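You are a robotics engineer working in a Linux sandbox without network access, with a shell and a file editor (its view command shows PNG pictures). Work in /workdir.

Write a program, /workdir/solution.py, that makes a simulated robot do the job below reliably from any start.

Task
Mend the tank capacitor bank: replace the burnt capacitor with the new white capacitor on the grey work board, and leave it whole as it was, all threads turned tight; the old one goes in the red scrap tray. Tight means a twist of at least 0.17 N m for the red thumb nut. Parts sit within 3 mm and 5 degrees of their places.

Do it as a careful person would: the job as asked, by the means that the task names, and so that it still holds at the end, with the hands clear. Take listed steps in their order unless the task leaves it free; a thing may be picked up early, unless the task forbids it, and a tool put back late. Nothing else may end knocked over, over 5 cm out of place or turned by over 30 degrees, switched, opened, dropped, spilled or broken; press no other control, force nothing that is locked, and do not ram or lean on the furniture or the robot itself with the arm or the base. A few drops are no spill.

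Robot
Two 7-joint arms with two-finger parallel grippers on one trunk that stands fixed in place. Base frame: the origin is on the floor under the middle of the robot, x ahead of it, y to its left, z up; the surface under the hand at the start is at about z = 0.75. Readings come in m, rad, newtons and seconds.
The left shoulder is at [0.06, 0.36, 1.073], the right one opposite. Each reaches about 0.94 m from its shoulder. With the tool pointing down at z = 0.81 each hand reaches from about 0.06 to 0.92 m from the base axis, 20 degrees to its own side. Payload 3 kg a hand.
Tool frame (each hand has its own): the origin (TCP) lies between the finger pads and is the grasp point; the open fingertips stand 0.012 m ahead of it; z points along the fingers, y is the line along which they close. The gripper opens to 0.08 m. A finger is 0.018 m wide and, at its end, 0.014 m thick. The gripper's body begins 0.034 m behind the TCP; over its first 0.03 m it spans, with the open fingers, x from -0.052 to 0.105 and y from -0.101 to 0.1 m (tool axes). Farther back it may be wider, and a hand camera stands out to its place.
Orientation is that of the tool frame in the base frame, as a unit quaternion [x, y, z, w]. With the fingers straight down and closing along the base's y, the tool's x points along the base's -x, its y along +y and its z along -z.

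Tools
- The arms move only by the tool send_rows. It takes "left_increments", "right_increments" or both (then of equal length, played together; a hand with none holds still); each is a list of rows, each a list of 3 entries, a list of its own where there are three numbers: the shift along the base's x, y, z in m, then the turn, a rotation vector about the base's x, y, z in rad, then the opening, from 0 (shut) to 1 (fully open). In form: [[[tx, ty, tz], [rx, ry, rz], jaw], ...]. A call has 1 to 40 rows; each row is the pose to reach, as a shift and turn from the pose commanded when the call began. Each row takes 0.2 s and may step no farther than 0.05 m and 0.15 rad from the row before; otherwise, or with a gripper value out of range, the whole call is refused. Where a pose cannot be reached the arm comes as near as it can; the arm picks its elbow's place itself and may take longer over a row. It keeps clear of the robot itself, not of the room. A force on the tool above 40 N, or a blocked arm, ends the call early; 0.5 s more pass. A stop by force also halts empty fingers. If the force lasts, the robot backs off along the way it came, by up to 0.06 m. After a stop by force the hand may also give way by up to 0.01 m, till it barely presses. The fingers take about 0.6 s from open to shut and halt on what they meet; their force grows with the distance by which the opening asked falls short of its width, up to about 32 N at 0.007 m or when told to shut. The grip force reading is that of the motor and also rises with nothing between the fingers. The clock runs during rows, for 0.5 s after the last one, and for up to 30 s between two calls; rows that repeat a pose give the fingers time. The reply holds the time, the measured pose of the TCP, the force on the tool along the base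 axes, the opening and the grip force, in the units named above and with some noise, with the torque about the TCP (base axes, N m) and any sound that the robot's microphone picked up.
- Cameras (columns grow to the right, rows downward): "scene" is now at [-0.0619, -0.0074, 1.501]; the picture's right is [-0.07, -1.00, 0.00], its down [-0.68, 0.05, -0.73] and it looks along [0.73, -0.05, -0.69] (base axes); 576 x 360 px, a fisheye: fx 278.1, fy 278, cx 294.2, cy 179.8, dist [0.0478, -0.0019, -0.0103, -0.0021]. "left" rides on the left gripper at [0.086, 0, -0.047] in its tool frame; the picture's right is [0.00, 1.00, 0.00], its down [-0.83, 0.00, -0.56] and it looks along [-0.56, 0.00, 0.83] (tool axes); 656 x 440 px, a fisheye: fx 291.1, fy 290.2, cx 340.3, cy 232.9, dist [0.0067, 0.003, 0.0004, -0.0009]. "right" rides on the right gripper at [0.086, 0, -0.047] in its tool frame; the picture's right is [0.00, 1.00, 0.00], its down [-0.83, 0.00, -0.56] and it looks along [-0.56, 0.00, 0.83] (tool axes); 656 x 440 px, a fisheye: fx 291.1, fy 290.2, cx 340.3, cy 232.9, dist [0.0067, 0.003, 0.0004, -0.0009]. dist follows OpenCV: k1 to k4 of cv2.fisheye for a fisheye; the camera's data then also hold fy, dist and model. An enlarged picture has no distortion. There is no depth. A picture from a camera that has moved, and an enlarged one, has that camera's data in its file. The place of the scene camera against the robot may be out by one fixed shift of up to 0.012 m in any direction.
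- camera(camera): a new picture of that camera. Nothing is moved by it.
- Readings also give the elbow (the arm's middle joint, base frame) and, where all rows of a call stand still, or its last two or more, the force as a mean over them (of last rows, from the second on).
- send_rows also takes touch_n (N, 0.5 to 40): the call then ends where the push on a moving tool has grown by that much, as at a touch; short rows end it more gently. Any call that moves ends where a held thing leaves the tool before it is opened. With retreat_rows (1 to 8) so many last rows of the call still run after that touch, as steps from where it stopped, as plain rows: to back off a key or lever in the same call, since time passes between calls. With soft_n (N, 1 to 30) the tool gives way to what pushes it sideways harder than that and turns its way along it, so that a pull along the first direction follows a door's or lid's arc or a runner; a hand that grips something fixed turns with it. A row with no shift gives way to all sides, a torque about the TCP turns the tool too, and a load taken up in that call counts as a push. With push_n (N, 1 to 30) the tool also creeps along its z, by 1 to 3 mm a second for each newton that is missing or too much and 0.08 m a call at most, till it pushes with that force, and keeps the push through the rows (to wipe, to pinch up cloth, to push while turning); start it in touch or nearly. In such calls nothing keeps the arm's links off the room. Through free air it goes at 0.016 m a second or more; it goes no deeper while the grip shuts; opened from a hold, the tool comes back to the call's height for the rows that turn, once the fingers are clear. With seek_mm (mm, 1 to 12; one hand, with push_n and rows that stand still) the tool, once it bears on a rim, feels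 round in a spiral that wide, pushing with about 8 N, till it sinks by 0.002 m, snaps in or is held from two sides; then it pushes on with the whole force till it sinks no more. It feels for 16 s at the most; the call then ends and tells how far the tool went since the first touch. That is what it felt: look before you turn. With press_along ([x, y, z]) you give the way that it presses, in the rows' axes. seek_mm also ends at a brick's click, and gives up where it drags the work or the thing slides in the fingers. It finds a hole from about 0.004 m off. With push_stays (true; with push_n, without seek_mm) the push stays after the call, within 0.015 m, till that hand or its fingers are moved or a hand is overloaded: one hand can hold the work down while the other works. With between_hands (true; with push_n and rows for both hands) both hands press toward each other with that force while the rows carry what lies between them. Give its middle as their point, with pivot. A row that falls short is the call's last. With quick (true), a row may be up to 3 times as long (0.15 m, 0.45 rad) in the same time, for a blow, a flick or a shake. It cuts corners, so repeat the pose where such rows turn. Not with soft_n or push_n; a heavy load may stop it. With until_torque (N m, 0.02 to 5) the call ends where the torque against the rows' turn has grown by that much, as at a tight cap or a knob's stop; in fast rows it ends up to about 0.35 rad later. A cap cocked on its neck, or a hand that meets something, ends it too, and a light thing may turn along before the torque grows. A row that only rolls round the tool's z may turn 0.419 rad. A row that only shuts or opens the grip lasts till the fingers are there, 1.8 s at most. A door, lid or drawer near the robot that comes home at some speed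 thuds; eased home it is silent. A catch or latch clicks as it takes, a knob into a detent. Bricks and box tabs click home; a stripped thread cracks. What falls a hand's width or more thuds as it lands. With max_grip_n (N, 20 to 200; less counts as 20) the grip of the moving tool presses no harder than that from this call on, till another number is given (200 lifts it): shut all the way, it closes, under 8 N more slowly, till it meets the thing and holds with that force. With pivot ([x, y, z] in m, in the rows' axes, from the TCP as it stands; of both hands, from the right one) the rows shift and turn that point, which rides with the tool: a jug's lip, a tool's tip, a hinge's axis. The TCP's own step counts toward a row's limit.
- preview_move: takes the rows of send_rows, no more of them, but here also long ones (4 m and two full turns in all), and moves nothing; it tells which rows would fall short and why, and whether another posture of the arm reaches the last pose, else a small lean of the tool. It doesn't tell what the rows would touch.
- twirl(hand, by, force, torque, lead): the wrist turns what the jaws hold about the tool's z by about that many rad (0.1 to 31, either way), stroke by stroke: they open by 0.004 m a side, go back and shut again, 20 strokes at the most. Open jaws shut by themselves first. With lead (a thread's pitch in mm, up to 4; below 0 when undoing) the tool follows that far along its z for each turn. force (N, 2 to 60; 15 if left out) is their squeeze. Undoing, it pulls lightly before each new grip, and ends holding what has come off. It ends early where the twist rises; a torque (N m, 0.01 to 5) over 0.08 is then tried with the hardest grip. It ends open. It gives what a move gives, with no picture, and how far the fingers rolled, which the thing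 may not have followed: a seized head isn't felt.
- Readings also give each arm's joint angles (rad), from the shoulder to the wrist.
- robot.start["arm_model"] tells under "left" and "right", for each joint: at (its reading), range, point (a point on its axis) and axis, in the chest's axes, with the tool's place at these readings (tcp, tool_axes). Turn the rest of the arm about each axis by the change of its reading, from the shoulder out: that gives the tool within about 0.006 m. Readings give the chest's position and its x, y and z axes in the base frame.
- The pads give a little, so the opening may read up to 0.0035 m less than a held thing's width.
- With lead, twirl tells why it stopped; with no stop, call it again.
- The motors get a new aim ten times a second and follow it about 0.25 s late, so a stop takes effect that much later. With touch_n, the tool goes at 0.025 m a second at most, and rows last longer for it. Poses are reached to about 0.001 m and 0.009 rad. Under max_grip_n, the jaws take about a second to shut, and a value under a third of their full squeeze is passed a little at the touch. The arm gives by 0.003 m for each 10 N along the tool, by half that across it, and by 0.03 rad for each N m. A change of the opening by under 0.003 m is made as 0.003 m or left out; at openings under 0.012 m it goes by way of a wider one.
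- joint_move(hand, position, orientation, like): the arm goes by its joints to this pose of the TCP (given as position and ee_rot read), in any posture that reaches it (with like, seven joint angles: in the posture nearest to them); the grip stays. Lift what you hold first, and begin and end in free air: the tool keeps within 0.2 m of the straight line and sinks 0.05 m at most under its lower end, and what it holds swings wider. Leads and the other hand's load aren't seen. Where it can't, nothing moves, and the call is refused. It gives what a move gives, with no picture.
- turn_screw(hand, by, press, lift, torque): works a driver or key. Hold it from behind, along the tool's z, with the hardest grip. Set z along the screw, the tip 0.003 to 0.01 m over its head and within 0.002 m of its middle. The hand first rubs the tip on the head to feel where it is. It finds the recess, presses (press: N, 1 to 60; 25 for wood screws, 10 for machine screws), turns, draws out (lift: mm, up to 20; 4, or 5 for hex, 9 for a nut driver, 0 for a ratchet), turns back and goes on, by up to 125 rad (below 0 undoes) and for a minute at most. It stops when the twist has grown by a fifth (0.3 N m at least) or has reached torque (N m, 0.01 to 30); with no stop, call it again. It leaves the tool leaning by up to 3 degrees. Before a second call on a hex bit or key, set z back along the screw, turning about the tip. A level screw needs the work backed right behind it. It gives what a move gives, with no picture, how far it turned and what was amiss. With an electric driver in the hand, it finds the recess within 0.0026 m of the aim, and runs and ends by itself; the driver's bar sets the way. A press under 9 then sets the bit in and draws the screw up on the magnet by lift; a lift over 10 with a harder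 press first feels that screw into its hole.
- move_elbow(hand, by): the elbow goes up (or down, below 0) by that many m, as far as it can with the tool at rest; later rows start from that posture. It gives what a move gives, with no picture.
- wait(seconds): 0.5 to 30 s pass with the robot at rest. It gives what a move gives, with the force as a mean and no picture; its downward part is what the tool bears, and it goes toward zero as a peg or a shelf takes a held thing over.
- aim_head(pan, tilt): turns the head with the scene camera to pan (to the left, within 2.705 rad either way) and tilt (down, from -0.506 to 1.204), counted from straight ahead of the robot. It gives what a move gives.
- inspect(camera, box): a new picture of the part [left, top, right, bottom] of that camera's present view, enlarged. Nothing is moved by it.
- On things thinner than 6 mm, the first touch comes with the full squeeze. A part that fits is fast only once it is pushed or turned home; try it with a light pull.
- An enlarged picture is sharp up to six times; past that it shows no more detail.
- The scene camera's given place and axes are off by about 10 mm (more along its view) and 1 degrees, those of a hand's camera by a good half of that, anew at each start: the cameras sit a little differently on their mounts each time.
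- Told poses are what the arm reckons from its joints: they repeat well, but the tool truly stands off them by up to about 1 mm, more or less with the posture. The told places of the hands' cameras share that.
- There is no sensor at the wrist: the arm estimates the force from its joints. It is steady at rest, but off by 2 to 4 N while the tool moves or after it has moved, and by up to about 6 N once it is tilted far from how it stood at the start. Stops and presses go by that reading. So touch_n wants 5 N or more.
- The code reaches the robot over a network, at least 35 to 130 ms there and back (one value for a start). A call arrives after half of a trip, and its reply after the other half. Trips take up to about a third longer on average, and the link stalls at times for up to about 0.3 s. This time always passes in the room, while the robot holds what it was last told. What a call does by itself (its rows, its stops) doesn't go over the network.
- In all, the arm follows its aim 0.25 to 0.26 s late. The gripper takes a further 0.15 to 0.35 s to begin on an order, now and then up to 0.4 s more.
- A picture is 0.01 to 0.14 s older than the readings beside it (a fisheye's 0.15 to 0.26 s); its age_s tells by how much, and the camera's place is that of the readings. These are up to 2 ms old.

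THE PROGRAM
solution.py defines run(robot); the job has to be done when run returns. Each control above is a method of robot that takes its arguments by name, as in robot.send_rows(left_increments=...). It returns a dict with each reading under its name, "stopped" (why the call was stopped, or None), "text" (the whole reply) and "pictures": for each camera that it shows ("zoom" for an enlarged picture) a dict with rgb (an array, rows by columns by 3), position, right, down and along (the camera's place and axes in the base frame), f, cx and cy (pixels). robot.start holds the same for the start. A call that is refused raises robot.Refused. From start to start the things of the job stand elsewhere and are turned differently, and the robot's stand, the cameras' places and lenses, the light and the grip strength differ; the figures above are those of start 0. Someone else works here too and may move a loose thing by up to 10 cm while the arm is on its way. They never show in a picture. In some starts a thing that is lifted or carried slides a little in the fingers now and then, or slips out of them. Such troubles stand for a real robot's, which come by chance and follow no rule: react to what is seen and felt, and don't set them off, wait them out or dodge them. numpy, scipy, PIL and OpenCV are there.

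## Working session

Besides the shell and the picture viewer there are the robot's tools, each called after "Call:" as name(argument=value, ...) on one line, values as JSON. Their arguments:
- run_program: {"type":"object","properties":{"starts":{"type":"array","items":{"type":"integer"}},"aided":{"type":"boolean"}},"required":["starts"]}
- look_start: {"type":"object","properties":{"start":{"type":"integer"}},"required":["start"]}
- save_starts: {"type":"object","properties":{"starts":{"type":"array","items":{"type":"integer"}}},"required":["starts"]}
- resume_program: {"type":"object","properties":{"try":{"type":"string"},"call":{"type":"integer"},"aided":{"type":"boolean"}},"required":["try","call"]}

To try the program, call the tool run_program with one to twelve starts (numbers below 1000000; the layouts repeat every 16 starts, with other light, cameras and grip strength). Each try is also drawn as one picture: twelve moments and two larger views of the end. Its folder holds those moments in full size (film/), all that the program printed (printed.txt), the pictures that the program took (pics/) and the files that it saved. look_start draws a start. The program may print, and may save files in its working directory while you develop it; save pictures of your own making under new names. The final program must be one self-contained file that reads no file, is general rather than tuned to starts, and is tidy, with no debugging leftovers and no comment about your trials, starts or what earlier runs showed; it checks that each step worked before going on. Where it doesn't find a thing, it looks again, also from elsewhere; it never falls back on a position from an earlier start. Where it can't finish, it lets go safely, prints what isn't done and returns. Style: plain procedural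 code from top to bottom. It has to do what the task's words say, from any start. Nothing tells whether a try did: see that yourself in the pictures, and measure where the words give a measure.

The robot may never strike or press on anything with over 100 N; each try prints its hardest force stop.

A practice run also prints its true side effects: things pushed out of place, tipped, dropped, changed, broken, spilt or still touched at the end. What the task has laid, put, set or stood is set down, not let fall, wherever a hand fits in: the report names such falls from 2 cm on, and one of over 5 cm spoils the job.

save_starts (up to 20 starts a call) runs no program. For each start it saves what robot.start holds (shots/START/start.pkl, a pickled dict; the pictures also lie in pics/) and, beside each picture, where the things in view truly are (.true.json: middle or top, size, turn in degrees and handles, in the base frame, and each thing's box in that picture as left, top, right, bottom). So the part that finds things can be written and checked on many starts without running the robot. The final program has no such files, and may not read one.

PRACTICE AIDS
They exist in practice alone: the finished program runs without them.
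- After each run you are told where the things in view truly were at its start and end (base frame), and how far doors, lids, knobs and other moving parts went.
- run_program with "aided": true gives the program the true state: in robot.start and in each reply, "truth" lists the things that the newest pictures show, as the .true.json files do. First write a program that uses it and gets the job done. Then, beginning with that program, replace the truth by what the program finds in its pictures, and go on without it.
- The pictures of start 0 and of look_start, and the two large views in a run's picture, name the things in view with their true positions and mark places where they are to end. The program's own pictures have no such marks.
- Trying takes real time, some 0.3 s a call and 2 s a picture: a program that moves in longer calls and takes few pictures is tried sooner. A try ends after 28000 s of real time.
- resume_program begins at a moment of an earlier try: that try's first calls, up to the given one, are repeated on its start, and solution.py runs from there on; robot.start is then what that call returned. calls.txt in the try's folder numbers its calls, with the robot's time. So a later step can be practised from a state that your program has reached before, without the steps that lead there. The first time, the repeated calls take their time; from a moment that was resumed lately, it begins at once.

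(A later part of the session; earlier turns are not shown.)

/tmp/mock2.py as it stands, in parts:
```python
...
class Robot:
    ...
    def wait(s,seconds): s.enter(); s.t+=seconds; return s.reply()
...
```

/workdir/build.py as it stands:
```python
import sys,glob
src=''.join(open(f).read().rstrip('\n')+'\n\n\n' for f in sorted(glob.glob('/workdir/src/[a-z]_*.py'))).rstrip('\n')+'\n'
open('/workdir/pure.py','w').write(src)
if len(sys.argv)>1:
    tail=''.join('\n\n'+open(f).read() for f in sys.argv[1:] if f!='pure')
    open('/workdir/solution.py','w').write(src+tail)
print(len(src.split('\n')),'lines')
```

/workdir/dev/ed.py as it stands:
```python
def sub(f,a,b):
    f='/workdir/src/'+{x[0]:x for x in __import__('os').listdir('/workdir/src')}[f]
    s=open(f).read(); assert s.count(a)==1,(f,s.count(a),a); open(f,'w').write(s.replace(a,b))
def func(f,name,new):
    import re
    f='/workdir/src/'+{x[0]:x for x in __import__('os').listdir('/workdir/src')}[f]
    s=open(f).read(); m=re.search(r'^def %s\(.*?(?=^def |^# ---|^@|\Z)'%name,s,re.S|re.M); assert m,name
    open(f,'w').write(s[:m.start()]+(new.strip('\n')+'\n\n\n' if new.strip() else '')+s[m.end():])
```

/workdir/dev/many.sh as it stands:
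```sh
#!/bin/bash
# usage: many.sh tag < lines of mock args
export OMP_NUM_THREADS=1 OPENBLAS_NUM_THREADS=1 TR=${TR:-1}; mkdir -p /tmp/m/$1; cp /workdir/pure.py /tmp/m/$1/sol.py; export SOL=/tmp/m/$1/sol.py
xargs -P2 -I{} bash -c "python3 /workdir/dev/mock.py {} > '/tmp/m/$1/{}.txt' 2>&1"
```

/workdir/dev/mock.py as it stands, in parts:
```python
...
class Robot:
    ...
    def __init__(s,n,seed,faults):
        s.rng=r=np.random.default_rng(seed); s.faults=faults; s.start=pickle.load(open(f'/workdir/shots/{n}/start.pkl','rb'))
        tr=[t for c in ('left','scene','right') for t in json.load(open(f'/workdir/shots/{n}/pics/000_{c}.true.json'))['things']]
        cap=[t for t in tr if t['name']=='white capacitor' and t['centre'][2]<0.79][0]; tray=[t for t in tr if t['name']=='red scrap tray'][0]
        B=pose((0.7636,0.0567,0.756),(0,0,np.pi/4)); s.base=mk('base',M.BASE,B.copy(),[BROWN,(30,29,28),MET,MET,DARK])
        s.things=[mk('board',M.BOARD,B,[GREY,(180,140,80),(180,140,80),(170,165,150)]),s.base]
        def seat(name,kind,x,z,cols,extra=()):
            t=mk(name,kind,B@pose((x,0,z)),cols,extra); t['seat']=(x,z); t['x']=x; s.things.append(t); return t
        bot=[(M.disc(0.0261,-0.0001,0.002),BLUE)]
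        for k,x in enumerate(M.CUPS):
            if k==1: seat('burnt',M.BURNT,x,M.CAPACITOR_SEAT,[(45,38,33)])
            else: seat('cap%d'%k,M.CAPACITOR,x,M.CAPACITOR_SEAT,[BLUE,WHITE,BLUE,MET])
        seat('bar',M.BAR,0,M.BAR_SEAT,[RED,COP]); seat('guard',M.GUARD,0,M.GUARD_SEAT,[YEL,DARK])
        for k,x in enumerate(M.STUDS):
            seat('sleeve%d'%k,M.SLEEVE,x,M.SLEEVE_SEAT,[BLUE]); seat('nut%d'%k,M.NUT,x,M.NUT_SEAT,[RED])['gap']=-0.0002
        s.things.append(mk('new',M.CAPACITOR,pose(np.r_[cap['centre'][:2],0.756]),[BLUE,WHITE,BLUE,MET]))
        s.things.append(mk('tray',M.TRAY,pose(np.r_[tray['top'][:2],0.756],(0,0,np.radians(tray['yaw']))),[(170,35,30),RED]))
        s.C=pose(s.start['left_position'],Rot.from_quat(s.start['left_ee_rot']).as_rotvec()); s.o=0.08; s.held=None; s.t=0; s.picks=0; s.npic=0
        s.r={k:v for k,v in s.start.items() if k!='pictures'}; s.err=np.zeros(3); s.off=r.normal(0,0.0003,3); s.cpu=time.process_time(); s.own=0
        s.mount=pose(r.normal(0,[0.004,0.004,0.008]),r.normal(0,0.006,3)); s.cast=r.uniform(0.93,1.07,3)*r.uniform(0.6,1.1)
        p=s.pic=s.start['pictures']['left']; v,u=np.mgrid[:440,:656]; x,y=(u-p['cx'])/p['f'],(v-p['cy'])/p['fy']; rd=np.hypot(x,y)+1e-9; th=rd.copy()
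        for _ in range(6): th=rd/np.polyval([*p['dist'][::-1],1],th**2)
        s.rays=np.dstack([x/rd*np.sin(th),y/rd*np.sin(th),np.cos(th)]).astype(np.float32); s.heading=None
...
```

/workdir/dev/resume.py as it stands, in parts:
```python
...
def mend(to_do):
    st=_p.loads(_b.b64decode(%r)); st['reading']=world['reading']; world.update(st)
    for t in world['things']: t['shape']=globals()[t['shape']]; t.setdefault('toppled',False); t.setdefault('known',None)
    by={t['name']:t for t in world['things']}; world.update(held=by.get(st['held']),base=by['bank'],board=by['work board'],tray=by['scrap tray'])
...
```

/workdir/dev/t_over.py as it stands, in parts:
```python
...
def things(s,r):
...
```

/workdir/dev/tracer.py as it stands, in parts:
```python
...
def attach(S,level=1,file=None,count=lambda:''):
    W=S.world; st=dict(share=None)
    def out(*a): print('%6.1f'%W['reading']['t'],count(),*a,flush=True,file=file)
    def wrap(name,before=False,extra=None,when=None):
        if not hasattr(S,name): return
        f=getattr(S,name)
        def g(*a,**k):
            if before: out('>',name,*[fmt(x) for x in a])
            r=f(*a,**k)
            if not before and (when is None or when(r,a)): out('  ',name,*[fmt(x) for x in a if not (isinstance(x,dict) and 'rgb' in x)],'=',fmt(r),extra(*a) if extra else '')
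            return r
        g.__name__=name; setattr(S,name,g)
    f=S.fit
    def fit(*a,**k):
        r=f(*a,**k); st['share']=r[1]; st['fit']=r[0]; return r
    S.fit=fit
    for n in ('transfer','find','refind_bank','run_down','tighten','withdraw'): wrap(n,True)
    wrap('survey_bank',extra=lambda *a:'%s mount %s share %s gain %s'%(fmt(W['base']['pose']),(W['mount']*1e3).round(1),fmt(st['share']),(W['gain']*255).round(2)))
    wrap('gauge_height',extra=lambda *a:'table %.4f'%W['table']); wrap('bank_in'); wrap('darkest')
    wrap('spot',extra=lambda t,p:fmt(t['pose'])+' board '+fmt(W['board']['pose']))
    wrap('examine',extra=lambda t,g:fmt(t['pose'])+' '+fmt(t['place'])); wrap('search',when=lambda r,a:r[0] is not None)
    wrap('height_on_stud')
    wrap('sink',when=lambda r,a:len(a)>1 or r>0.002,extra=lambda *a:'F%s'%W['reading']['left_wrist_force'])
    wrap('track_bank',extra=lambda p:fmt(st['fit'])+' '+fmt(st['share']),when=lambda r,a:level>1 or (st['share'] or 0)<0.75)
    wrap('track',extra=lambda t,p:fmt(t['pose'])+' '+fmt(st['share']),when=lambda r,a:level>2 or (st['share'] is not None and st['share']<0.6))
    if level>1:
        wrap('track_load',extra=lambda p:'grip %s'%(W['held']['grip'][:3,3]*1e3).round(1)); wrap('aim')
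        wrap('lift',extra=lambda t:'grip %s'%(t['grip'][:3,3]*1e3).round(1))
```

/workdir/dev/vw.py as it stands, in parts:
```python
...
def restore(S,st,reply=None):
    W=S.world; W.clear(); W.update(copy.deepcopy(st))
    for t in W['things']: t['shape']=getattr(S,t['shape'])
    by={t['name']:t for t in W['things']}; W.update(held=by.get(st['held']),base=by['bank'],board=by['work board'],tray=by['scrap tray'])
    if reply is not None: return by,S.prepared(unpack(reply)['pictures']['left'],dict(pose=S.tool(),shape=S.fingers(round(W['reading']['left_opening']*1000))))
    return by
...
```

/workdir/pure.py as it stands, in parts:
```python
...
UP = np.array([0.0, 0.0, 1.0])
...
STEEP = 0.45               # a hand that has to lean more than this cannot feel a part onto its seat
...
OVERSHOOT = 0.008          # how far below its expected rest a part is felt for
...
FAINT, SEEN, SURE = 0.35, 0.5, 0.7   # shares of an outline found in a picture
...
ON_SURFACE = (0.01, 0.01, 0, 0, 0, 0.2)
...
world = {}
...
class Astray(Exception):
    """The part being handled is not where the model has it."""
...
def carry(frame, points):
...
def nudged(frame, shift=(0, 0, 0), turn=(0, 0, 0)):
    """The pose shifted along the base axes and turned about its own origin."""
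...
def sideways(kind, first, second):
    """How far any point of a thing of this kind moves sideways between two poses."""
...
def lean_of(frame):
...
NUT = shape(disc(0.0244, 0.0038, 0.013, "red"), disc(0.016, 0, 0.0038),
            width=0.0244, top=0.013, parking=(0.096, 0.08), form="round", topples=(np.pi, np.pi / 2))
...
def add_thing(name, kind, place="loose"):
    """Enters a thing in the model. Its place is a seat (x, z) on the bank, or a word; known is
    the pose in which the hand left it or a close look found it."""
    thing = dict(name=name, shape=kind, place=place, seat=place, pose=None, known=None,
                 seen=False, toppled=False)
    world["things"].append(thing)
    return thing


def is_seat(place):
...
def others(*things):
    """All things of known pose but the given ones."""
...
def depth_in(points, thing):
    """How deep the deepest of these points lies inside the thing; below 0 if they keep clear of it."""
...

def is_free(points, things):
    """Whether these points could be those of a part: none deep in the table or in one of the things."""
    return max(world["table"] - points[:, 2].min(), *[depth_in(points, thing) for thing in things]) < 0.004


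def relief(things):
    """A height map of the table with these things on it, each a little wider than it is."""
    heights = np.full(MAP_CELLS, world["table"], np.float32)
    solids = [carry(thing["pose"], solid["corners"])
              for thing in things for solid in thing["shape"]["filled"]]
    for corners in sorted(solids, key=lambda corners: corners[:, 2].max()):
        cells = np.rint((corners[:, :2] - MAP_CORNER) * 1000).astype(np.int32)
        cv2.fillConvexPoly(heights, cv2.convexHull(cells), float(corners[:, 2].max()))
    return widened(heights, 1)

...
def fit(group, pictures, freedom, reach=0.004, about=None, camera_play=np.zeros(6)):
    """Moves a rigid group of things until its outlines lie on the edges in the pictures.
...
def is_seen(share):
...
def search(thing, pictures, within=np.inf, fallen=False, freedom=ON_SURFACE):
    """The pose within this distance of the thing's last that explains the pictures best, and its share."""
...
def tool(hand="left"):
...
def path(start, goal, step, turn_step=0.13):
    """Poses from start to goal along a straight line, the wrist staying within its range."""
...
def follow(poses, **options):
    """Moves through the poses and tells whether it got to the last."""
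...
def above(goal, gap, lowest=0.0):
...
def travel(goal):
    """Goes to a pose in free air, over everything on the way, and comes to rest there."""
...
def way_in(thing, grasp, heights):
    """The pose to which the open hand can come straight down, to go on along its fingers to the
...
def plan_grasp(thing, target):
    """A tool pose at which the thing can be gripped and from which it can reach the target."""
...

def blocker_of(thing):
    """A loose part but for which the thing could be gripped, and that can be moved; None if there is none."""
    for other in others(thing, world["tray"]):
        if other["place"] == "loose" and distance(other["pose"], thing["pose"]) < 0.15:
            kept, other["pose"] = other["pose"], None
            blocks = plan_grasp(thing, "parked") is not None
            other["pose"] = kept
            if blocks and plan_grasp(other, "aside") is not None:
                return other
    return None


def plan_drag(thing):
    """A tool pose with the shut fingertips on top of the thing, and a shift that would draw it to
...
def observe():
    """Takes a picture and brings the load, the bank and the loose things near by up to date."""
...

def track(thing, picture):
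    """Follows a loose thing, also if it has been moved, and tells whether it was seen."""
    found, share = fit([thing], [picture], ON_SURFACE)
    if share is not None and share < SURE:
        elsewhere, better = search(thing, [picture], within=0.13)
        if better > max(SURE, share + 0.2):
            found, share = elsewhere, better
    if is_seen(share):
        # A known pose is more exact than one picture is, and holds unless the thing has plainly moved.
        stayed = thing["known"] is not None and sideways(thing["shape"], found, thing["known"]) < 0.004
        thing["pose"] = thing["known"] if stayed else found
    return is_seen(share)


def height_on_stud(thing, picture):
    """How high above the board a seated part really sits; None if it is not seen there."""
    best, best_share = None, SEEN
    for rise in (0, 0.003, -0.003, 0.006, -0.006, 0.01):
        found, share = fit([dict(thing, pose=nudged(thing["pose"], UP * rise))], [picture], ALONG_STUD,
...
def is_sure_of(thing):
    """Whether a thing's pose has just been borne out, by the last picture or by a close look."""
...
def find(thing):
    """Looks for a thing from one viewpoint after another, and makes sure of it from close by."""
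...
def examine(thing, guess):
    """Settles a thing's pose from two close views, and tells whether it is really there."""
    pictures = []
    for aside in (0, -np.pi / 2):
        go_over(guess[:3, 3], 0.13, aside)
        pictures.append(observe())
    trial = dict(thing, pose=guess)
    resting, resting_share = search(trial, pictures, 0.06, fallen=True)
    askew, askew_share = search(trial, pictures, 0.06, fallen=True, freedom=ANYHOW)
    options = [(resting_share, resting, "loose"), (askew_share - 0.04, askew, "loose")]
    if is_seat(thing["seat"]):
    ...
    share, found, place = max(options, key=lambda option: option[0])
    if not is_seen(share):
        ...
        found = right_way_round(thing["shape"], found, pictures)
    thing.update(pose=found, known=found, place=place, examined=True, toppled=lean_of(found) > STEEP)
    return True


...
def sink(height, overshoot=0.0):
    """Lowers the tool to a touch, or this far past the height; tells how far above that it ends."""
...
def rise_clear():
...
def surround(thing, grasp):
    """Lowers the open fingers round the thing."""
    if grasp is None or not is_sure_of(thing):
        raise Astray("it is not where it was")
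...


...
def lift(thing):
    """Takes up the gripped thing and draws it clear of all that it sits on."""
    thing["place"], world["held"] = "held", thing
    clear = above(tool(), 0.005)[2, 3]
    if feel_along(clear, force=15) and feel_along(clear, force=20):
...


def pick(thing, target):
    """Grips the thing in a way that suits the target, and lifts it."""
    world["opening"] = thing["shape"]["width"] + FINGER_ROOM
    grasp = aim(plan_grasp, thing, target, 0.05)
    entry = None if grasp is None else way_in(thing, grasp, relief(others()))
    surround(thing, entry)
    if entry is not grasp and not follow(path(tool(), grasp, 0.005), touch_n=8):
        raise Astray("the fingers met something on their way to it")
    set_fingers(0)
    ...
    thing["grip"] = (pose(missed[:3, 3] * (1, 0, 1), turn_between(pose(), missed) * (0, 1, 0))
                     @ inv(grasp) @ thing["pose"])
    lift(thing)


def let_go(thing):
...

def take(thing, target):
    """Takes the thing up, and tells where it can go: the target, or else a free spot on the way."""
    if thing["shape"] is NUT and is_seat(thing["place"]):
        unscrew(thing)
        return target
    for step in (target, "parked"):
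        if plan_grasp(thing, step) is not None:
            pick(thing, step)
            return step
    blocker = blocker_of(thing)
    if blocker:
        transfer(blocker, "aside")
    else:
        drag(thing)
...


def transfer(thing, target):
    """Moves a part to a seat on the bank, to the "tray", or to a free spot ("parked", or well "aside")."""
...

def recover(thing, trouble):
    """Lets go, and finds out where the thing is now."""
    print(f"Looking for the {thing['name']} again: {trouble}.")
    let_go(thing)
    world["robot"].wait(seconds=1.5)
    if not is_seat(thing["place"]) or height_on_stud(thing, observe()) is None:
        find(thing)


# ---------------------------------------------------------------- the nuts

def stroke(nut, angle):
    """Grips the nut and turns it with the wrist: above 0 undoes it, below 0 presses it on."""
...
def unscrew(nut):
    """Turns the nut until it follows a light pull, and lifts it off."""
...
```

```bash
cd /workdir && python3 - <<'E'
exec(open('/workdir/dev/ed.py').read())
sub('a','''    """Enters a thing in the model. Its place is a seat (x, z) on the bank, or a word; known is
    the pose in which the hand left it or a close look found it."""
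    thing = dict(name=name, shape=kind, place=place, seat=place, pose=None, known=None,
                 seen=False, toppled=False)''','''    """Enters a thing in the model. Its place is a seat (x, z) on the bank, or a word; known is
    the pose in which the hand left it or a close look found it, doubtful whether pictures gainsay that."""
    thing = dict(name=name, shape=kind, place=place, seat=place, pose=None, known=None,
                 seen=False, doubtful=False, toppled=False)''')
func('a','is_free','''
def is_free(points, things):
    """Whether these points could be those of a part: none deep in the table or in one of the things."""
    depths = [depth_in(points, thing) for thing in things if not thing["doubtful"]]
    return max([world["table"] - points[:, 2].min(), *depths]) < 0.004


def neighbours(thing):
    """The loose parts so near the thing that they may be in the hand's way, the nearest first."""
    bulk = carry(thing["pose"], thing["shape"]["bulk"])
    loose = [other for other in others(thing, world["tray"]) if other["place"] == "loose"]
    gaps = [-depth_in(bulk, other) for other in loose]
    return [loose[k] for k in np.argsort(gaps) if gaps[k] < 0.11]
''')
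func('d','blocker_of','''
def blocker_of(thing):
    """A loose part but for which the thing could be gripped, and that can be moved; None if there is none."""
    for other in neighbours(thing):
        kept, other["pose"] = other["pose"], None
        blocks = plan_grasp(thing, "parked") is not None
        other["pose"] = kept
        if blocks and plan_grasp(other, "aside") is not None:
            return other
    return None
''')
func('e','track','''
def track(thing, picture):
    """Follows a loose thing, also if it has been moved, and tells whether it was seen."""
    found, share = fit([thing], [picture], ON_SURFACE)
    if share is None:
        return False
    if share < SURE:
        elsewhere, better = search(thing, [picture], within=0.13)
        if better > max(SURE, share + 0.2):
            found, share = elsewhere, better
    # A known pose is more exact than one picture is, and holds unless the thing has plainly moved.
    known = found if thing["known"] is None else thing["known"]
    moved = sideways(thing["shape"], found, known) > 0.004
    if is_seen(share):
        thing["pose"] = found if moved else known
    thing["doubtful"] = moved or not is_seen(share)
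    return is_seen(share)
''')
sub('e','''    thing.update(pose=found, known=found, place=place, examined=True, toppled=lean_of(found) > STEEP)''',
'''    thing.update(pose=found, known=found, place=place, examined=True, doubtful=False,
                 toppled=lean_of(found) > STEEP)''')
sub('f','''    thing["place"], world["held"] = "held", thing
''','''    thing["place"], thing["doubtful"], world["held"] = "held", False, thing
''')
sub('f','''    """Grips the thing in a way that suits the target, and lifts it."""''','''    """Grips the thing in a way that suits the target and lifts it; false if there is no room for that."""''')
sub('f','''    entry = None if grasp is None else way_in(thing, grasp, relief(others()))
    surround''','''    entry = None if grasp is None else way_in(thing, grasp, relief(others()))
    if entry is None:
        return False
    surround''')
sub('f','''                     @ inv(grasp) @ thing["pose"])
    lift(thing)
''','''                     @ inv(grasp) @ thing["pose"])
    lift(thing)
    return True
''')
sub('f','''    if grasp is None or not is_sure_of(thing):''','''    if not is_sure_of(thing):''')
func('f','drag','''
def drag(thing, touch, shift):
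    """Presses the shut fingertips on a thing that lies in a tight corner, and draws it out."""
    world["opening"] = 0.0
    travel(above(touch, 0.02))
    if abs(sink(touch[2, 3], OVERSHOOT)) < 0.005:
        pressed = nudged(tool(), UP * -0.0015)
        follow([pressed] + path(pressed, nudged(pressed, shift), 0.005), touch_n=20)
    rise_clear()


def make_room(thing):
    """Moves a part aside that keeps the fingers from the thing, or else draws the thing away."""
    blocker = blocker_of(thing)
    if blocker:
        transfer(blocker, "aside")
    elif not is_seat(thing["place"]):
        plan = plan_drag(thing)
        if plan is not None:
            drag(thing, *plan)
''')
func('f','take','''
def take(thing, target):
    """Takes the thing up, and tells where it can go: the target, or else a free spot on the way."""
    if thing["shape"] is NUT and is_seat(thing["place"]):
        unscrew(thing)
        return target
    for step in (target, "parked"):
        if pick(thing, step):
            return step
    if is_sure_of(thing):
        make_room(thing)
    raise Astray("there was no room for the fingers round it")
''')
func('f','recover','''
def recover(thing, trouble):
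    """Lets go, and finds out where the thing is now, and any part near it that it may have knocked."""
    print(f"Looking for the {thing['name']} again: {trouble}.")
    let_go(thing)
    world["robot"].wait(seconds=1.5)
    if not is_seat(thing["place"]) or height_on_stud(thing, observe()) is None:
        find(thing)
    for other in neighbours(thing):
        if other["doubtful"]:
            examine(other, other["pose"])
''')
E
python3 build.py; awk 'length>110 {print FILENAME": "FNR": "length}' pure.py; sed -i "s/t.setdefault('toppled',False);/t.setdefault('toppled',False); t.setdefault('doubtful',False);/" dev/resume.py; sed -i "s/for t in W\['things'\]: t\['shape'\]=getattr(S,t\['shape'\])/for t in W['things']: t['shape']=getattr(S,t['shape']); t.setdefault('doubtful',False)/" dev/vw.py; sed -i "s/for n in ('transfer','find',/for n in ('transfer','make_room','drag','find',/" dev/tracer.py
printf "0 0\n8 1 drop7=lie\n3 2 drop8=lie\n6 3 drop4=lie drop1=flip\n" | timeout 560 dev/many.sh f2; grep -c . /tmp/m/f2/*.txt; grep -h "VERDICT\|Looking\|Stopped\|Error\|DROP" /tmp/m/f2/*.txt
```

```text
1540 lines
/tmp/m/f2/0 0.txt:109
/tmp/m/f2/3 2 drop8=lie.txt:155
/tmp/m/f2/6 3 drop4=lie drop1=flip.txt:108
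/tmp/m/f2/8 1 drop7=lie.txt:124
VERDICT ok t 702 own cpu 10 pictures 59
   [mock 316] DROP new lie [-189.   47.   13.] yaw 170
Looking for the new capacitor again: it slipped out of the fingers.
Stopped: the new capacitor does not go where it belongs. Not done: fitting the new capacitor, putting the bank together, tightening the nuts.
VERDICT ['bar', 'guard', 'sleeve0', 'nut0', 'sleeve1', 'nut1', 'new'] t 711 own cpu 135 pictures 84
   [mock 242] DROP sleeve0 lie [-188.   18.    9.] yaw -136
Looking for the sleeve 1 again: it slipped out of the fingers.
Looking for the sleeve 1 again: there was no room for the fingers round it.
Looking for the sleeve 1 again: there was no room for the fingers round it.
Looking for the sleeve 1 again: there was no room for the fingers round it.
Looking for the sleeve 1 again: there was no room for the fingers round it.
Looking for the sleeve 1 again: there was no room for the fingers round it.
Looking for the sleeve 1 again: there was no room for the fingers round it.
Looking for the sleeve 1 again: there was no room for the fingers round it.
Looking for the sleeve 1 again: there was no room for the fingers round it.
Looking for the sleeve 1 again: there was no room for the fingers round it.
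Stopped: the sleeve 1 does not go where it belongs. Not done: taking the bank apart, putting the burnt capacitor in the tray, fitting the new capacitor, putting the bank together, tightening the nuts.
VERDICT ['guard', 'sleeve0', 'nut0', 'nut1', 'new', 'burnt'] t 417 own cpu 50 pictures 45
   [mock 301] DROP burnt lie [-128.   53.   13.] yaw 135
Looking for the burnt capacitor again: it slipped out of the fingers.
VERDICT ok t 743 own cpu 29 pictures 67
```

```bash
cd /workdir && sed -n '/DROP/,$p' "/tmp/m/f2/3 2 drop8=lie.txt" | cut -c1-170 | head -70; echo ------; sed -n '/DROP sleeve/,$p' "/tmp/m/f2/6 3 drop4=lie drop1=flip.txt" | cut -c1-170 | head -24; grep -n "release\|spot" "/tmp/m/f2/6 3 drop4=lie drop1=flip.txt" | cut -c1-170
```

```text
   [mock 316] DROP new lie [-189.   47.   13.] yaw 170
Looking for the new capacitor again: it slipped out of the fingers.
 319.8  > find new capacitor
 322.8     search new capacitor (pic) = (<-151.6 74.0 13.1 y-54.9 l90.0>,0.7566) 
 329.7     search new capacitor (pic,pic) 0.06 = (<-189.2 47.3 13.1 y125.2 l90.0>,0.9442) 
 329.7     search new capacitor (pic,pic) 0.06 = (<-189.2 47.3 13.2 y125.2 l89.7>,0.9496) 
 329.7     examine new capacitor <-151.6 74.0 13.1 y-54.9 l90.0> = True <-189.2 47.3 13.1 y125.2 l90.0> loose
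   [mock 349] pick 9 new grip [-23.9  -0.1   5.6] heading -100 tilt -0.07
   [mock 360] touch ['table']
 360.5     sink 0.781 0.008 = -3.113e-05 F[-0.1, 0.0, 0.0]
   [mock 361] release new [-202.  148.    7.] fall -5.7 lean 1.57
 363.3     track new capacitor = False <-201.4 148.0 1.4 y45.0 l2.0> 0.04769
 363.3  > find new capacitor
 371.0     search new capacitor (pic) = (<-169.1 115.3 7.1 y-135.4 l90.0>,0.8444) 
 378.7     search new capacitor (pic,pic) 0.06 = (<-201.5 148.1 7.1 y44.7 l90.0>,0.9005) 
 378.7     search new capacitor (pic,pic) 0.06 = (<-201.5 148.2 7.2 y44.6 l89.9>,0.92) 
 378.7     examine new capacitor <-169.1 115.3 7.1 y-135.4 l90.0> = True <-201.5 148.1 7.1 y44.7 l90.0> loose
   [mock 398] pick 10 new grip [10.8  0.   5.8] heading -0 tilt 0.15
   [mock 406] touch ['table']
 406.5     sink 0.773 0.008 = -0.0006909 F[-0.1, 0.0, 0.0]
   [mock 407] release new [-192.  160.    7.] fall -1.3 lean 1.57
 409.3     track new capacitor = False <-191.9 159.6 5.5 y0.0 l15.4> 0
 409.3  > find new capacitor
 411.5     search new capacitor (pic) = (<-191.9 113.7 7.1 y179.9 l90.0>,0.84) 
 419.3     search new capacitor (pic,pic) 0.06 = (<-191.9 159.8 7.1 y-0.1 l90.0>,0.8718) 
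 419.3     search new capacitor (pic,pic) 0.06 = (<-191.9 159.8 7.0 y-0.0 l90.0>,0.9052) 
 419.3     examine new capacitor <-191.9 113.7 7.1 y179.9 l90.0> = True <-191.9 159.8 7.1 y-0.1 l90.0> loose
   [mock 439] pick 11 new grip [31.9  0.1 17.8] heading -45 tilt -0.37
   [mock 447] touch ['table']
 447.5     sink 0.7905 0.008 = -2.312e-05 F[-0.1, 0.0, 0.0]
   [mock 448] release new [-192.  149.    7.] fall -6.8 lean 1.57
 450.4     track new capacitor = False <-191.4 149.0 0.2 y0.0 l1.2> 0
 450.4  > find new capacitor
 452.8     search new capacitor (pic) = (<-191.5 103.1 7.1 y179.9 l90.0>,0.84) 
 460.1     search new capacitor (pic,pic) 0.06 = (<-191.4 149.2 7.1 y-0.1 l90.0>,0.8644) 
 460.1     search new capacitor (pic,pic) 0.06 = (<-191.4 149.2 7.2 y-0.3 l89.7>,0.883) 
 460.1     examine new capacitor <-191.5 103.1 7.1 y179.9 l90.0> = True <-191.4 149.2 7.1 y-0.1 l90.0> loose
   [mock 478] pick 12 new grip [32.4 -0.1 18. ] heading -45 tilt -0.37
   [mock 486] touch ['table']
 486.7     sink 0.791 0.008 = -0.0002613 F[-0.1, 0.0, 0.0]
   [mock 487] release new [-192.  149.    7.] fall -7.1 lean 1.57
 489.6     track new capacitor = False <-191.9 148.9 0.0 y0.0 l1.2> 0
 489.6  > find new capacitor
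 492.0     search new capacitor (pic) = (<-191.8 102.9 7.1 y-179.7 l90.0>,0.8444) 
 499.4     search new capacitor (pic,pic) 0.06 = (<-192.0 149.1 7.1 y0.4 l90.0>,0.9015) 
 499.4     search new capacitor (pic,pic) 0.06 = (<-192.0 149.1 7.1 y0.4 l90.0>,0.9) 
 499.4     examine new capacitor <-191.8 102.9 7.1 y-179.7 l90.0> = True <-192.0 149.1 7.1 y0.4 l90.0> loose
   [mock 518] pick 13 new grip [32.8  0.1 18.2] heading -45 tilt -0.38
   [mock 526] touch ['table']
 526.6     sink 0.7914 0.008 = -0.0002118 F[-0.1, 0.0, 0.0]
   [mock 527] release new [-192.  149.    7.] fall -7.0 lean 1.57
 529.5     track new capacitor = False <-192.5 148.9 0.1 y-0.0 l1.2> 0
 529.5  > find new capacitor
 531.9     search new capacitor (pic) = (<-192.7 103.0 7.1 y179.6 l90.0>,0.84) 
 539.4     search new capacitor (pic,pic) 0.06 = (<-192.4 149.0 7.1 y-0.3 l90.0>,0.9144) 
 539.4     search new capacitor (pic,pic) 0.06 = (<-192.4 149.0 7.1 y-0.3 l89.9>,0.9144) 
 539.4     examine new capacitor <-192.7 103.0 7.1 y179.6 l90.0> = True <-192.4 149.0 7.1 y-0.3 l90.0> loose
   [mock 556] pick 14 new grip [32.7 -0.1 18.1] heading -45 tilt -0.37
   [mock 564] touch ['table']
 564.3     sink 0.7912 0.008 = -0.0002313 F[-0.1, 0.0, 0.0]
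   [mock 565] release new [-192.  148.    7.] fall -7.1 lean 1.57
 567.1     track new capacitor = False <-191.9 148.4 0.0 y0.1 l1.2> 0
 567.1  > find new capacitor
 569.5     search new capacitor (pic) = (<-191.7 102.4 7.1 y-179.7 l90.0>,0.8444) 
 577.0     search new capacitor (pic,pic) 0.06 = (<-192.0 148.6 7.1 y0.2 l90.0>,0.8811) 
 577.0     search new capacitor (pic,pic) 0.06 = (<-192.0 148.6 7.1 y0.2 l89.9>,0.883) 
 577.0     examine new capacitor <-191.7 102.4 7.1 y-179.7 l90.0> = True <-192.0 148.6 7.1 y0.2 l90.0> loose
   [mock 596] pick 15 new grip [32.2 -0.1 17.9] heading -45 tilt -0.37
   [mock 604] touch ['table']
 604.2     sink 0.7908 0.008 = -0.0003721 F[-0.1, 0.0, 0.0]
------
   [mock 242] DROP sleeve0 lie [-188.   18.    9.] yaw -136
Looking for the sleeve 1 again: it slipped out of the fingers.
 245.7  > find sleeve 1
 248.5     search sleeve 1 (pic) = (<-188.4 19.2 9.1 y1.0 l90.0>,1) 
 254.6     search sleeve 1 (pic,pic) 0.06 = (<-187.9 19.2 9.1 y-0.3 l90.0>,1) 
 254.6     search sleeve 1 (pic,pic) 0.06 = (<-187.9 19.3 9.4 y-0.1 l89.7>,1) 
 254.6     examine sleeve 1 <-188.4 19.2 9.1 y1.0 l90.0> = True <-187.9 19.2 9.1 y-0.3 l90.0> loose
 254.6  > make_room sleeve 1
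Looking for the sleeve 1 again: there was no room for the fingers round it.
 260.9  > find sleeve 1
 266.1     search sleeve 1 (pic) = (<-188.0 19.1 9.1 y0.1 l90.0>,1) 
 271.8     search sleeve 1 (pic,pic) 0.06 = (<-188.0 19.1 9.1 y0.0 l90.0>,1) 
 271.8     search sleeve 1 (pic,pic) 0.06 = (<-188.0 19.1 9.0 y0.2 l89.3>,1) 
 271.8     examine sleeve 1 <-188.0 19.1 9.1 y0.1 l90.0> = True <-188.0 19.1 9.1 y0.0 l90.0> loose
 271.8  > make_room sleeve 1
Looking for the sleeve 1 again: there was no room for the fingers round it.
 278.3  > find sleeve 1
 283.5     search sleeve 1 (pic) = (<-188.0 10.3 -0.0 y2.4 l0.0>,1) 
 289.2     search sleeve 1 (pic,pic) 0.06 = (<-187.9 19.2 9.1 y-0.5 l90.0>,1) 
 289.2     search sleeve 1 (pic,pic) 0.06 = (<-187.7 19.4 9.9 y-1.6 l88.1>,1) 
 289.2     examine sleeve 1 <-188.0 10.3 -0.0 y2.4 l0.0> = True <-187.9 19.2 9.1 y-0.5 l90.0> loose
 289.2  > make_room sleeve 1
Looking for the sleeve 1 again: there was no room for the fingers round it.
 295.7  > find sleeve 1
13:  25.9     spot scrap tray (pic,pic,pic,pic) = None <-255.2 35.7 -0.0 y0.0 l0.0> board <-0.0 1.0 -0.0 y-0.0 l0.0>
18:  25.9     spot new capacitor (pic,pic,pic,pic) = None <-173.4 59.0 -0.0 y-45.3 l0.0> board <-0.0 1.0 -0.0 y-0.0 l0.0>
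23:   [mock 119] release nut0 [-96.  80.  -0.] fall -0.1 lean 0.00
28:   [mock 211] release nut1 [96. 80. -0.] fall 0.1 lean 0.00
33:   [mock 230] release guard [ -0. 157.  -6.] fall 0.1 lean 0.00
```

```bash
cd /workdir && sed -i 's/\[BLUE,WHITE,BLUE,MET\]/[BLUE,WHITE,BLUE,(300,300,300)]/g' dev/mock.py && python3 build.py dev/tracer.py dev/rec.py && cp pure.py dev/v024.py
```

```text
1540 lines
```

Call:
run_program(starts=[72,74], aided=true)

```text
start 72: the program ran to its end; ended at 717 s after 331 calls; force stops 0; side effects: none; picture: runs/024_start72/film.png
truly, at the start (base frame, m): white capacitor middle [0.802, 0.095, 0.796], turned -135.0 degrees; white capacitor middle [0.776, 0.069, 0.796], turned -135.0 degrees; white capacitor middle [0.654, -0.026, 0.782], turned 121.0 degrees; white capacitor middle [0.725, 0.019, 0.796], turned -135.0 degrees; copper bus bar middle [0.764, 0.057, 0.824], turned -135.0 degrees; blue spacer sleeve middle [0.823, 0.116, 0.828], turned -135.0 degrees; blue spacer sleeve middle [0.704, -0.003, 0.828], turned -135.0 degrees; yellow guard middle [0.764, 0.057, 0.846], turned -135.0 degrees; red thumb nut middle [0.823, 0.116, 0.847], turned -135.0 degrees; red thumb nut middle [0.704, -0.003, 0.847], turned -135.0 degrees; burnt capacitor middle [0.751, 0.044, 0.796], turned -135.0 degrees; red scrap tray top [0.559, -0.099, 0.76], turned -135.0 degrees; tank bank leaflet middle [0.827, -0.183, 0.883], turned -135.0 degrees; red scrap tray middle [0.559, -0.099, 0.77], turned -135.0 degrees; capacitor bank base middle [0.764, 0.057, 0.806], turned -135.0 degrees; grey work board middle [0.764, 0.057, 0.758], turned -135.0 degrees
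truly, at the end (base frame, m): white capacitor middle [0.803, 0.096, 0.796], turned -135.0 degrees; white capacitor middle [0.777, 0.071, 0.796], turned -135.0 degrees; white capacitor middle [0.752, 0.045, 0.796], turned 31.0 degrees; white capacitor middle [0.726, 0.02, 0.796], turned -136.0 degrees; copper bus bar middle [0.765, 0.058, 0.824], turned -135.0 degrees; blue spacer sleeve middle [0.825, 0.116, 0.828], turned -178.0 degrees; blue spacer sleeve middle [0.705, -0.001, 0.828], turned 179.0 degrees; yellow guard middle [0.765, 0.058, 0.846], turned -136.0 degrees; red thumb nut middle [0.824, 0.117, 0.847], turned 55.0 degrees; red thumb nut middle [0.705, -0.001, 0.847], turned 20.0 degrees; burnt capacitor middle [0.56, -0.099, 0.786], turned -76.0 degrees; red scrap tray top [0.559, -0.099, 0.76], turned -135.0 degrees; capacitor bank base middle [0.765, 0.058, 0.806], turned -135.0 degrees; grey work board middle [0.764, 0.057, 0.758], turned -135.0 degrees; tank bank leaflet middle [0.827, -0.183, 0.883], turned -135.0 degrees; red scrap tray middle [0.559, -0.099, 0.77], turned -135.0 degrees
truly, parts that move: bench supply voltage knob turns from 0 (shut) to 270 (open) degrees: 0 at the start, 0 to 0 on the way, 0 at the end
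Looking for the nut 1 again: it slipped out of the fingers.
The bank is mended.
t 716.8 cpu 19

start 74: the program ran to its end; ended at 1021 s after 471 calls; force stops 0; side effects: none; picture: runs/024_start74/film.png
truly, at the start (base frame, m): white capacitor middle [0.802, 0.095, 0.796], turned -135.0 degrees; white capacitor middle [0.776, 0.069, 0.796], turned -135.0 degrees; white capacitor middle [0.752, 0.147, 0.782], turned 106.0 degrees; white capacitor middle [0.725, 0.019, 0.796], turned -135.0 degrees; copper bus bar middle [0.764, 0.057, 0.824], turned -135.0 degrees; blue spacer sleeve middle [0.704, -0.003, 0.828], turned -135.0 degrees; yellow guard middle [0.764, 0.057, 0.846], turned -135.0 degrees; red thumb nut middle [0.823, 0.116, 0.847], turned -135.0 degrees; red thumb nut middle [0.704, -0.003, 0.847], turned -135.0 degrees; burnt capacitor middle [0.751, 0.044, 0.796], turned -135.0 degrees; red scrap tray top [0.559, -0.099, 0.76], turned -135.0 degrees; red scrap tray middle [0.559, -0.099, 0.77], turned -135.0 degrees; tank bank leaflet middle [0.821, -0.193, 0.883], turned -136.0 degrees; capacitor bank base middle [0.764, 0.057, 0.806], turned -135.0 degrees
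truly, at the end (base frame, m): white capacitor middle [0.802, 0.097, 0.796], turned -134.0 degrees; white capacitor middle [0.777, 0.071, 0.796], turned -134.0 degrees; white capacitor middle [0.751, 0.046, 0.796], turned 47.0 degrees; white capacitor middle [0.727, 0.02, 0.796], turned -134.0 degrees; copper bus bar middle [0.764, 0.059, 0.824], turned -135.0 degrees; blue spacer sleeve middle [0.822, 0.118, 0.828], turned -162.0 degrees; blue spacer sleeve middle [0.706, -0.002, 0.828], turned 178.0 degrees; yellow guard middle [0.764, 0.058, 0.846], turned -134.0 degrees; red thumb nut middle [0.823, 0.119, 0.847], turned -56.0 degrees; red thumb nut middle [0.705, -0.002, 0.847], turned 57.0 degrees; burnt capacitor middle [0.56, -0.101, 0.786], turned 165.0 degrees; red scrap tray top [0.559, -0.099, 0.76], turned -135.0 degrees; capacitor bank base middle [0.764, 0.058, 0.806], turned -134.0 degrees; grey work board middle [0.764, 0.056, 0.758], turned -135.0 degrees; tank bank leaflet middle [0.821, -0.193, 0.883], turned -136.0 degrees; red scrap tray middle [0.559, -0.099, 0.77], turned -135.0 degrees
Looking for the nut 1 again: it slipped out of the fingers.
Looking for the bus bar again: it slipped out of the fingers.
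Looking for the bus bar again: there was no room for the fingers round it.
Looking for the bus bar again: there was no room for the fingers round it.
The bank is mended.
t 1020.8 cpu 139
```

```bash
cd /workdir && for f in runs/0{1,2}*/printed.txt; do n=$(grep -c "slipped out" $f); d=$(grep -c "^DROP" $f); if [ $n -gt $d ]; then echo "$(dirname $f | cut -d/ -f2) real=$((n-d)) $(grep -h 'slipped' $f | sed 's/Looking for the //; s/ again.*//' | tr '\n' ',') $(grep -h 'mended\|Stopped' $f | cut -c1-50)"; fi; done; grep -v "track_bank\|track_load" runs/024_start74/trace.txt | awk '/> find bus bar/{f=1} f' | cut -c1-150 | head -70
```

```text
013_start16 real=1 guard, The bank is mended.
013_start24 real=2 sleeve 2,bus bar, Stopped: the bank cannot be found. Not done: putti
016_start17 real=1 guard, Stopped: the fingers did not close on it. Not done
016_start39 real=2 nut 1,guard, Stopped: the guard cannot be found. Not done: putt
017_start14 real=1 nut 1,nut 1,nut 2,sleeve 1,sleeve 2,sleeve 2,sleeve 2,bus bar, Stopped: the bus bar cannot be found. Not done: ta
018_start48 real=2 bus bar,bus bar, The bank is mended.
018_start50 real=1 new capacitor, Stopped: there is no place to put the new capacito
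021_start1 real=1 nut 2,sleeve 1,burnt capacitor, The bank is mended.
021_start14 real=1 nut 1,new capacitor, Stopped: the new capacitor cannot be found. Not do
022_start59 real=2 nut 2,guard,new capacitor,nut 1, The bank is mended.
022_start67 real=1 new capacitor,guard,nut 1, Stopped: the nut 2 does not get tight. Not done: t
023_start72 real=1 burnt capacitor, Stopped: the bus bar does not go where it belongs.
023_start74 real=1 bus bar, The bank is mended.
024_start72 real=1 nut 1, The bank is mended.
024_start74 real=2 nut 1,bus bar, The bank is mended.
 349.4 178 > find bus bar
 352.6 180    search nut 2 (pic) = (<112.9 148.3 -5.8 y177.8 l0.0>,1) 
 352.6 180    search bus bar (pic) = (<113.8 -9.3 10.2 y-73.4 l90.0>,0.8396) 
 360.9 184    search bus bar (pic,pic) 0.06 = (<113.2 -9.3 10.2 y-73.6 l90.0>,0.9203) 
 360.9 184    search bus bar (pic,pic) 0.06 = (<112.9 -9.4 10.3 y-73.7 l87.3>,0.9891) 
 360.9 184    examine bus bar <113.8 -9.3 10.2 y-73.4 l90.0> = True <112.9 -9.4 10.3 y-73.7 l87.3> loose
 387.2 188    search nut 2 (pic,pic) 0.06 = (<112.2 148.3 -5.8 y-178.9 l0.0>,1) 
 387.2 188    search nut 2 (pic,pic) 0.06 = (<112.2 148.4 -5.5 y-178.9 l0.9>,1) 
 387.2 188    examine nut 2 <112.1 148.6 -5.8 y-178.0 l0.0> = True <112.2 148.3 -5.8 y-178.9 l0.0> loose
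 397.4 192    search sleeve 2 (pic,pic) 0.06 = (<31.7 120.2 -5.8 y18.9 l0.0>,1) 
 397.4 192    search sleeve 2 (pic,pic) 0.06 = (<32.0 120.1 -4.7 y18.3 l0.8>,1) 
 397.4 192    examine sleeve 2 <31.1 120.2 -6.0 y31.3 l0.0> = True <31.7 120.2 -5.8 y18.9 l0.0> loose
 397.4 192    aim plan_grasp bus bar (0,0.06) 0.05 = None 
 397.4 192    aim plan_grasp bus bar parked 0.05 = None 
 397.4 192 > make_room bus bar
 397.4 195 > drag bus bar <114.9 -9.3 35.2 y60.0 l34.4> [-0.035  0.035  0.   ]
 410.8 197    sink 0.7912 0.008 = -8.972e-05 F[-0.4, -3.5, 2.4]
 417.5 202 > find bus bar
 422.4 204    search bus bar (pic) = (<114.2 22.1 10.2 y-73.6 l90.0>,1) 
 430.5 208    search bus bar (pic,pic) 0.06 = (<114.2 21.9 10.2 y-73.6 l90.0>,0.9278) 
 430.5 208    search bus bar (pic,pic) 0.06 = (<113.8 21.8 10.6 y-73.8 l85.5>,0.9518) 
 430.5 208    examine bus bar <114.2 22.1 10.2 y-73.6 l90.0> = True <114.2 21.9 10.2 y-73.6 l90.0> loose
 430.5 208    aim plan_grasp bus bar (0,0.06) 0.05 = None 
 430.5 208    aim plan_grasp bus bar parked 0.05 = None 
 430.5 208 > make_room bus bar
 430.5 210 > drag bus bar <116.9 22.7 32.2 y0.0 l0.0> [-0.021  0.021  0.   ]
 455.8 212    sink 0.7882 0.008 = 0.0003 F[-0.9, -0.4, 1.0]
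 461.7 217 > find bus bar
 467.4 219    search bus bar (pic) = (<114.5 49.1 10.2 y-73.6 l90.0>,0.9927) 
 475.5 223    search bus bar (pic,pic) 0.06 = (<114.3 49.1 10.2 y-73.5 l90.0>,0.9069) 
 475.5 223    search bus bar (pic,pic) 0.06 = (<113.7 49.2 10.5 y-73.7 l84.6>,0.9514) 
 475.5 223    examine bus bar <114.5 49.1 10.2 y-73.6 l90.0> = True <113.7 49.2 10.5 y-73.7 l84.6> loose
 502.0 227    search guard (pic,pic) 0.06 = (<-0.6 157.6 -5.8 y0.8 l0.0>,0.9258) 
 502.0 227    search guard (pic,pic) 0.06 = (<-0.9 157.8 -4.3 y0.8 l6.0>,0.9258) 
 502.0 227    examine guard <-2.7 157.5 -5.4 y0.8 l0.0> = True <-0.6 157.6 -5.8 y0.8 l0.0> loose
 502.0 227    aim plan_grasp bus bar (0,0.06) 0.05 = None 
 522.3 233    aim plan_grasp bus bar parked 0.05 = <131.9 54.5 16.2 y16.5 l12.9> 
 528.4 237    lift bus bar = None grip [-17.5   0.1   9.9]
 540.0 251    aim plan_release bus bar parked 0.014 = <-223.8 161.2 17.8 y90.0 l28.0> 
 543.3 253    sink 0.7738 0.008 = 3.056e-05 F[-0.7, 0.0, 1.3]
 546.0 256    search bus bar (pic) = (<-223.9 143.5 -5.8 y-0.5 l0.0>,1) 
 546.0 256 > find bus bar
 548.1 258    search bus bar (pic) = (<-224.3 143.9 -5.8 y-0.5 l0.0>,0.9737) 
 556.2 262    search bus bar (pic,pic) 0.06 = (<-224.1 144.3 -5.8 y-0.5 l0.0>,0.9532) 
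 556.2 262    search bus bar (pic,pic) 0.06 = (<-224.1 144.3 -5.5 y-0.6 l0.2>,0.9664) 
 556.2 262    examine bus bar <-224.3 143.9 -5.8 y-0.5 l0.0> = True <-224.1 144.3 -5.8 y-0.5 l0.0> loose
 580.1 264    aim plan_grasp bus bar (0,0.06) 0.05 = <-224.1 144.3 15.0 y89.5 l0.0> 
 585.9 268    lift bus bar = None grip [-0.3  0.  20.6]
 589.5 270    aim plan_release bus bar (0,0.06) 0.014 = <0.9 -2.7 80.7 y89.1 l0.3> 
 599.4 278    sink 0.8367 0.008 = 0.01898 F[0.1, 0.2, -1.1]
 602.5 281    aim plan_release bus bar (0,0.06) 0.014 = <1.0 -2.5 80.6 y89.1 l0.3> 
 607.5 284    sink 0.8366 0.008 = 0.01301 F[-1.9, -0.6, -1.1]
 610.8 287    aim plan_release bus bar (0,0.06) 0.014 = <0.7 -2.7 80.7 y89.1 l0.3> 
 620.7 295    sink 0.8367 0.008 = 0.03199 F[-2.3, -1.9, 0.4]
 623.1 298    aim plan_release bus bar (0,0.06) 0.014 = <0.9 -2.7 79.0 y89.1 l0.3> 
 633.0 305    sink 0.835 0.008 = 0.0003659 F[-1.0, -1.3, 3.1]
 635.2 308    height_on_stud bus bar = 0.06039 
 635.2 308 > transfer sleeve 2 (0.084,0.063)
 637.9 310    aim plan_grasp sleeve 2 (0.084,0.063) 0.05 = <31.7 120.2 8.2 y90.0 l4.3> 
 643.8 314    lift sleeve 2 = None grip [ 1.2  0.  13.8]
 649.1 318    aim plan_release sleeve 2 (0.084,0.063) 0.014 = <84.9 -4.2 76.9 y60.0 l4.5> 
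 653.4 320    sink 0.8329 0.008 = 0.0003122 F[-0.8, -1.6, 1.6]
 655.9 323    height_on_stud sleeve 2 = 0.06349 
 655.9 323 > transfer sleeve 1 (-0.084,0.063)
 659.5 325    aim plan_grasp sleeve 1 (-0.084,0.063) 0.05 = <-63.2 118.7 9.2 y90.0 l0.0> 
 665.0 329    lift sleeve 1 = None grip [-0.1  0.  14.3]
 668.5 331    aim plan_release sleeve 1 (-0.084,0.063) 0.014 = <-83.1 -1.8 77.5 y45.0 l0.1> 
 672.4 334    sink 0.8335 0.008 = 0.03527 F[-1.9, 0.0, 1.3]
 674.7 337    aim plan_release sleeve 1 (-0.084,0.063) 0.014 = <-83.3 -1.4 77.5 y45.0 l0.1> 
 680.5 342    sink 0.8336 0.008 = 0.03575 F[-1.1, -0.5, 2.0]
```

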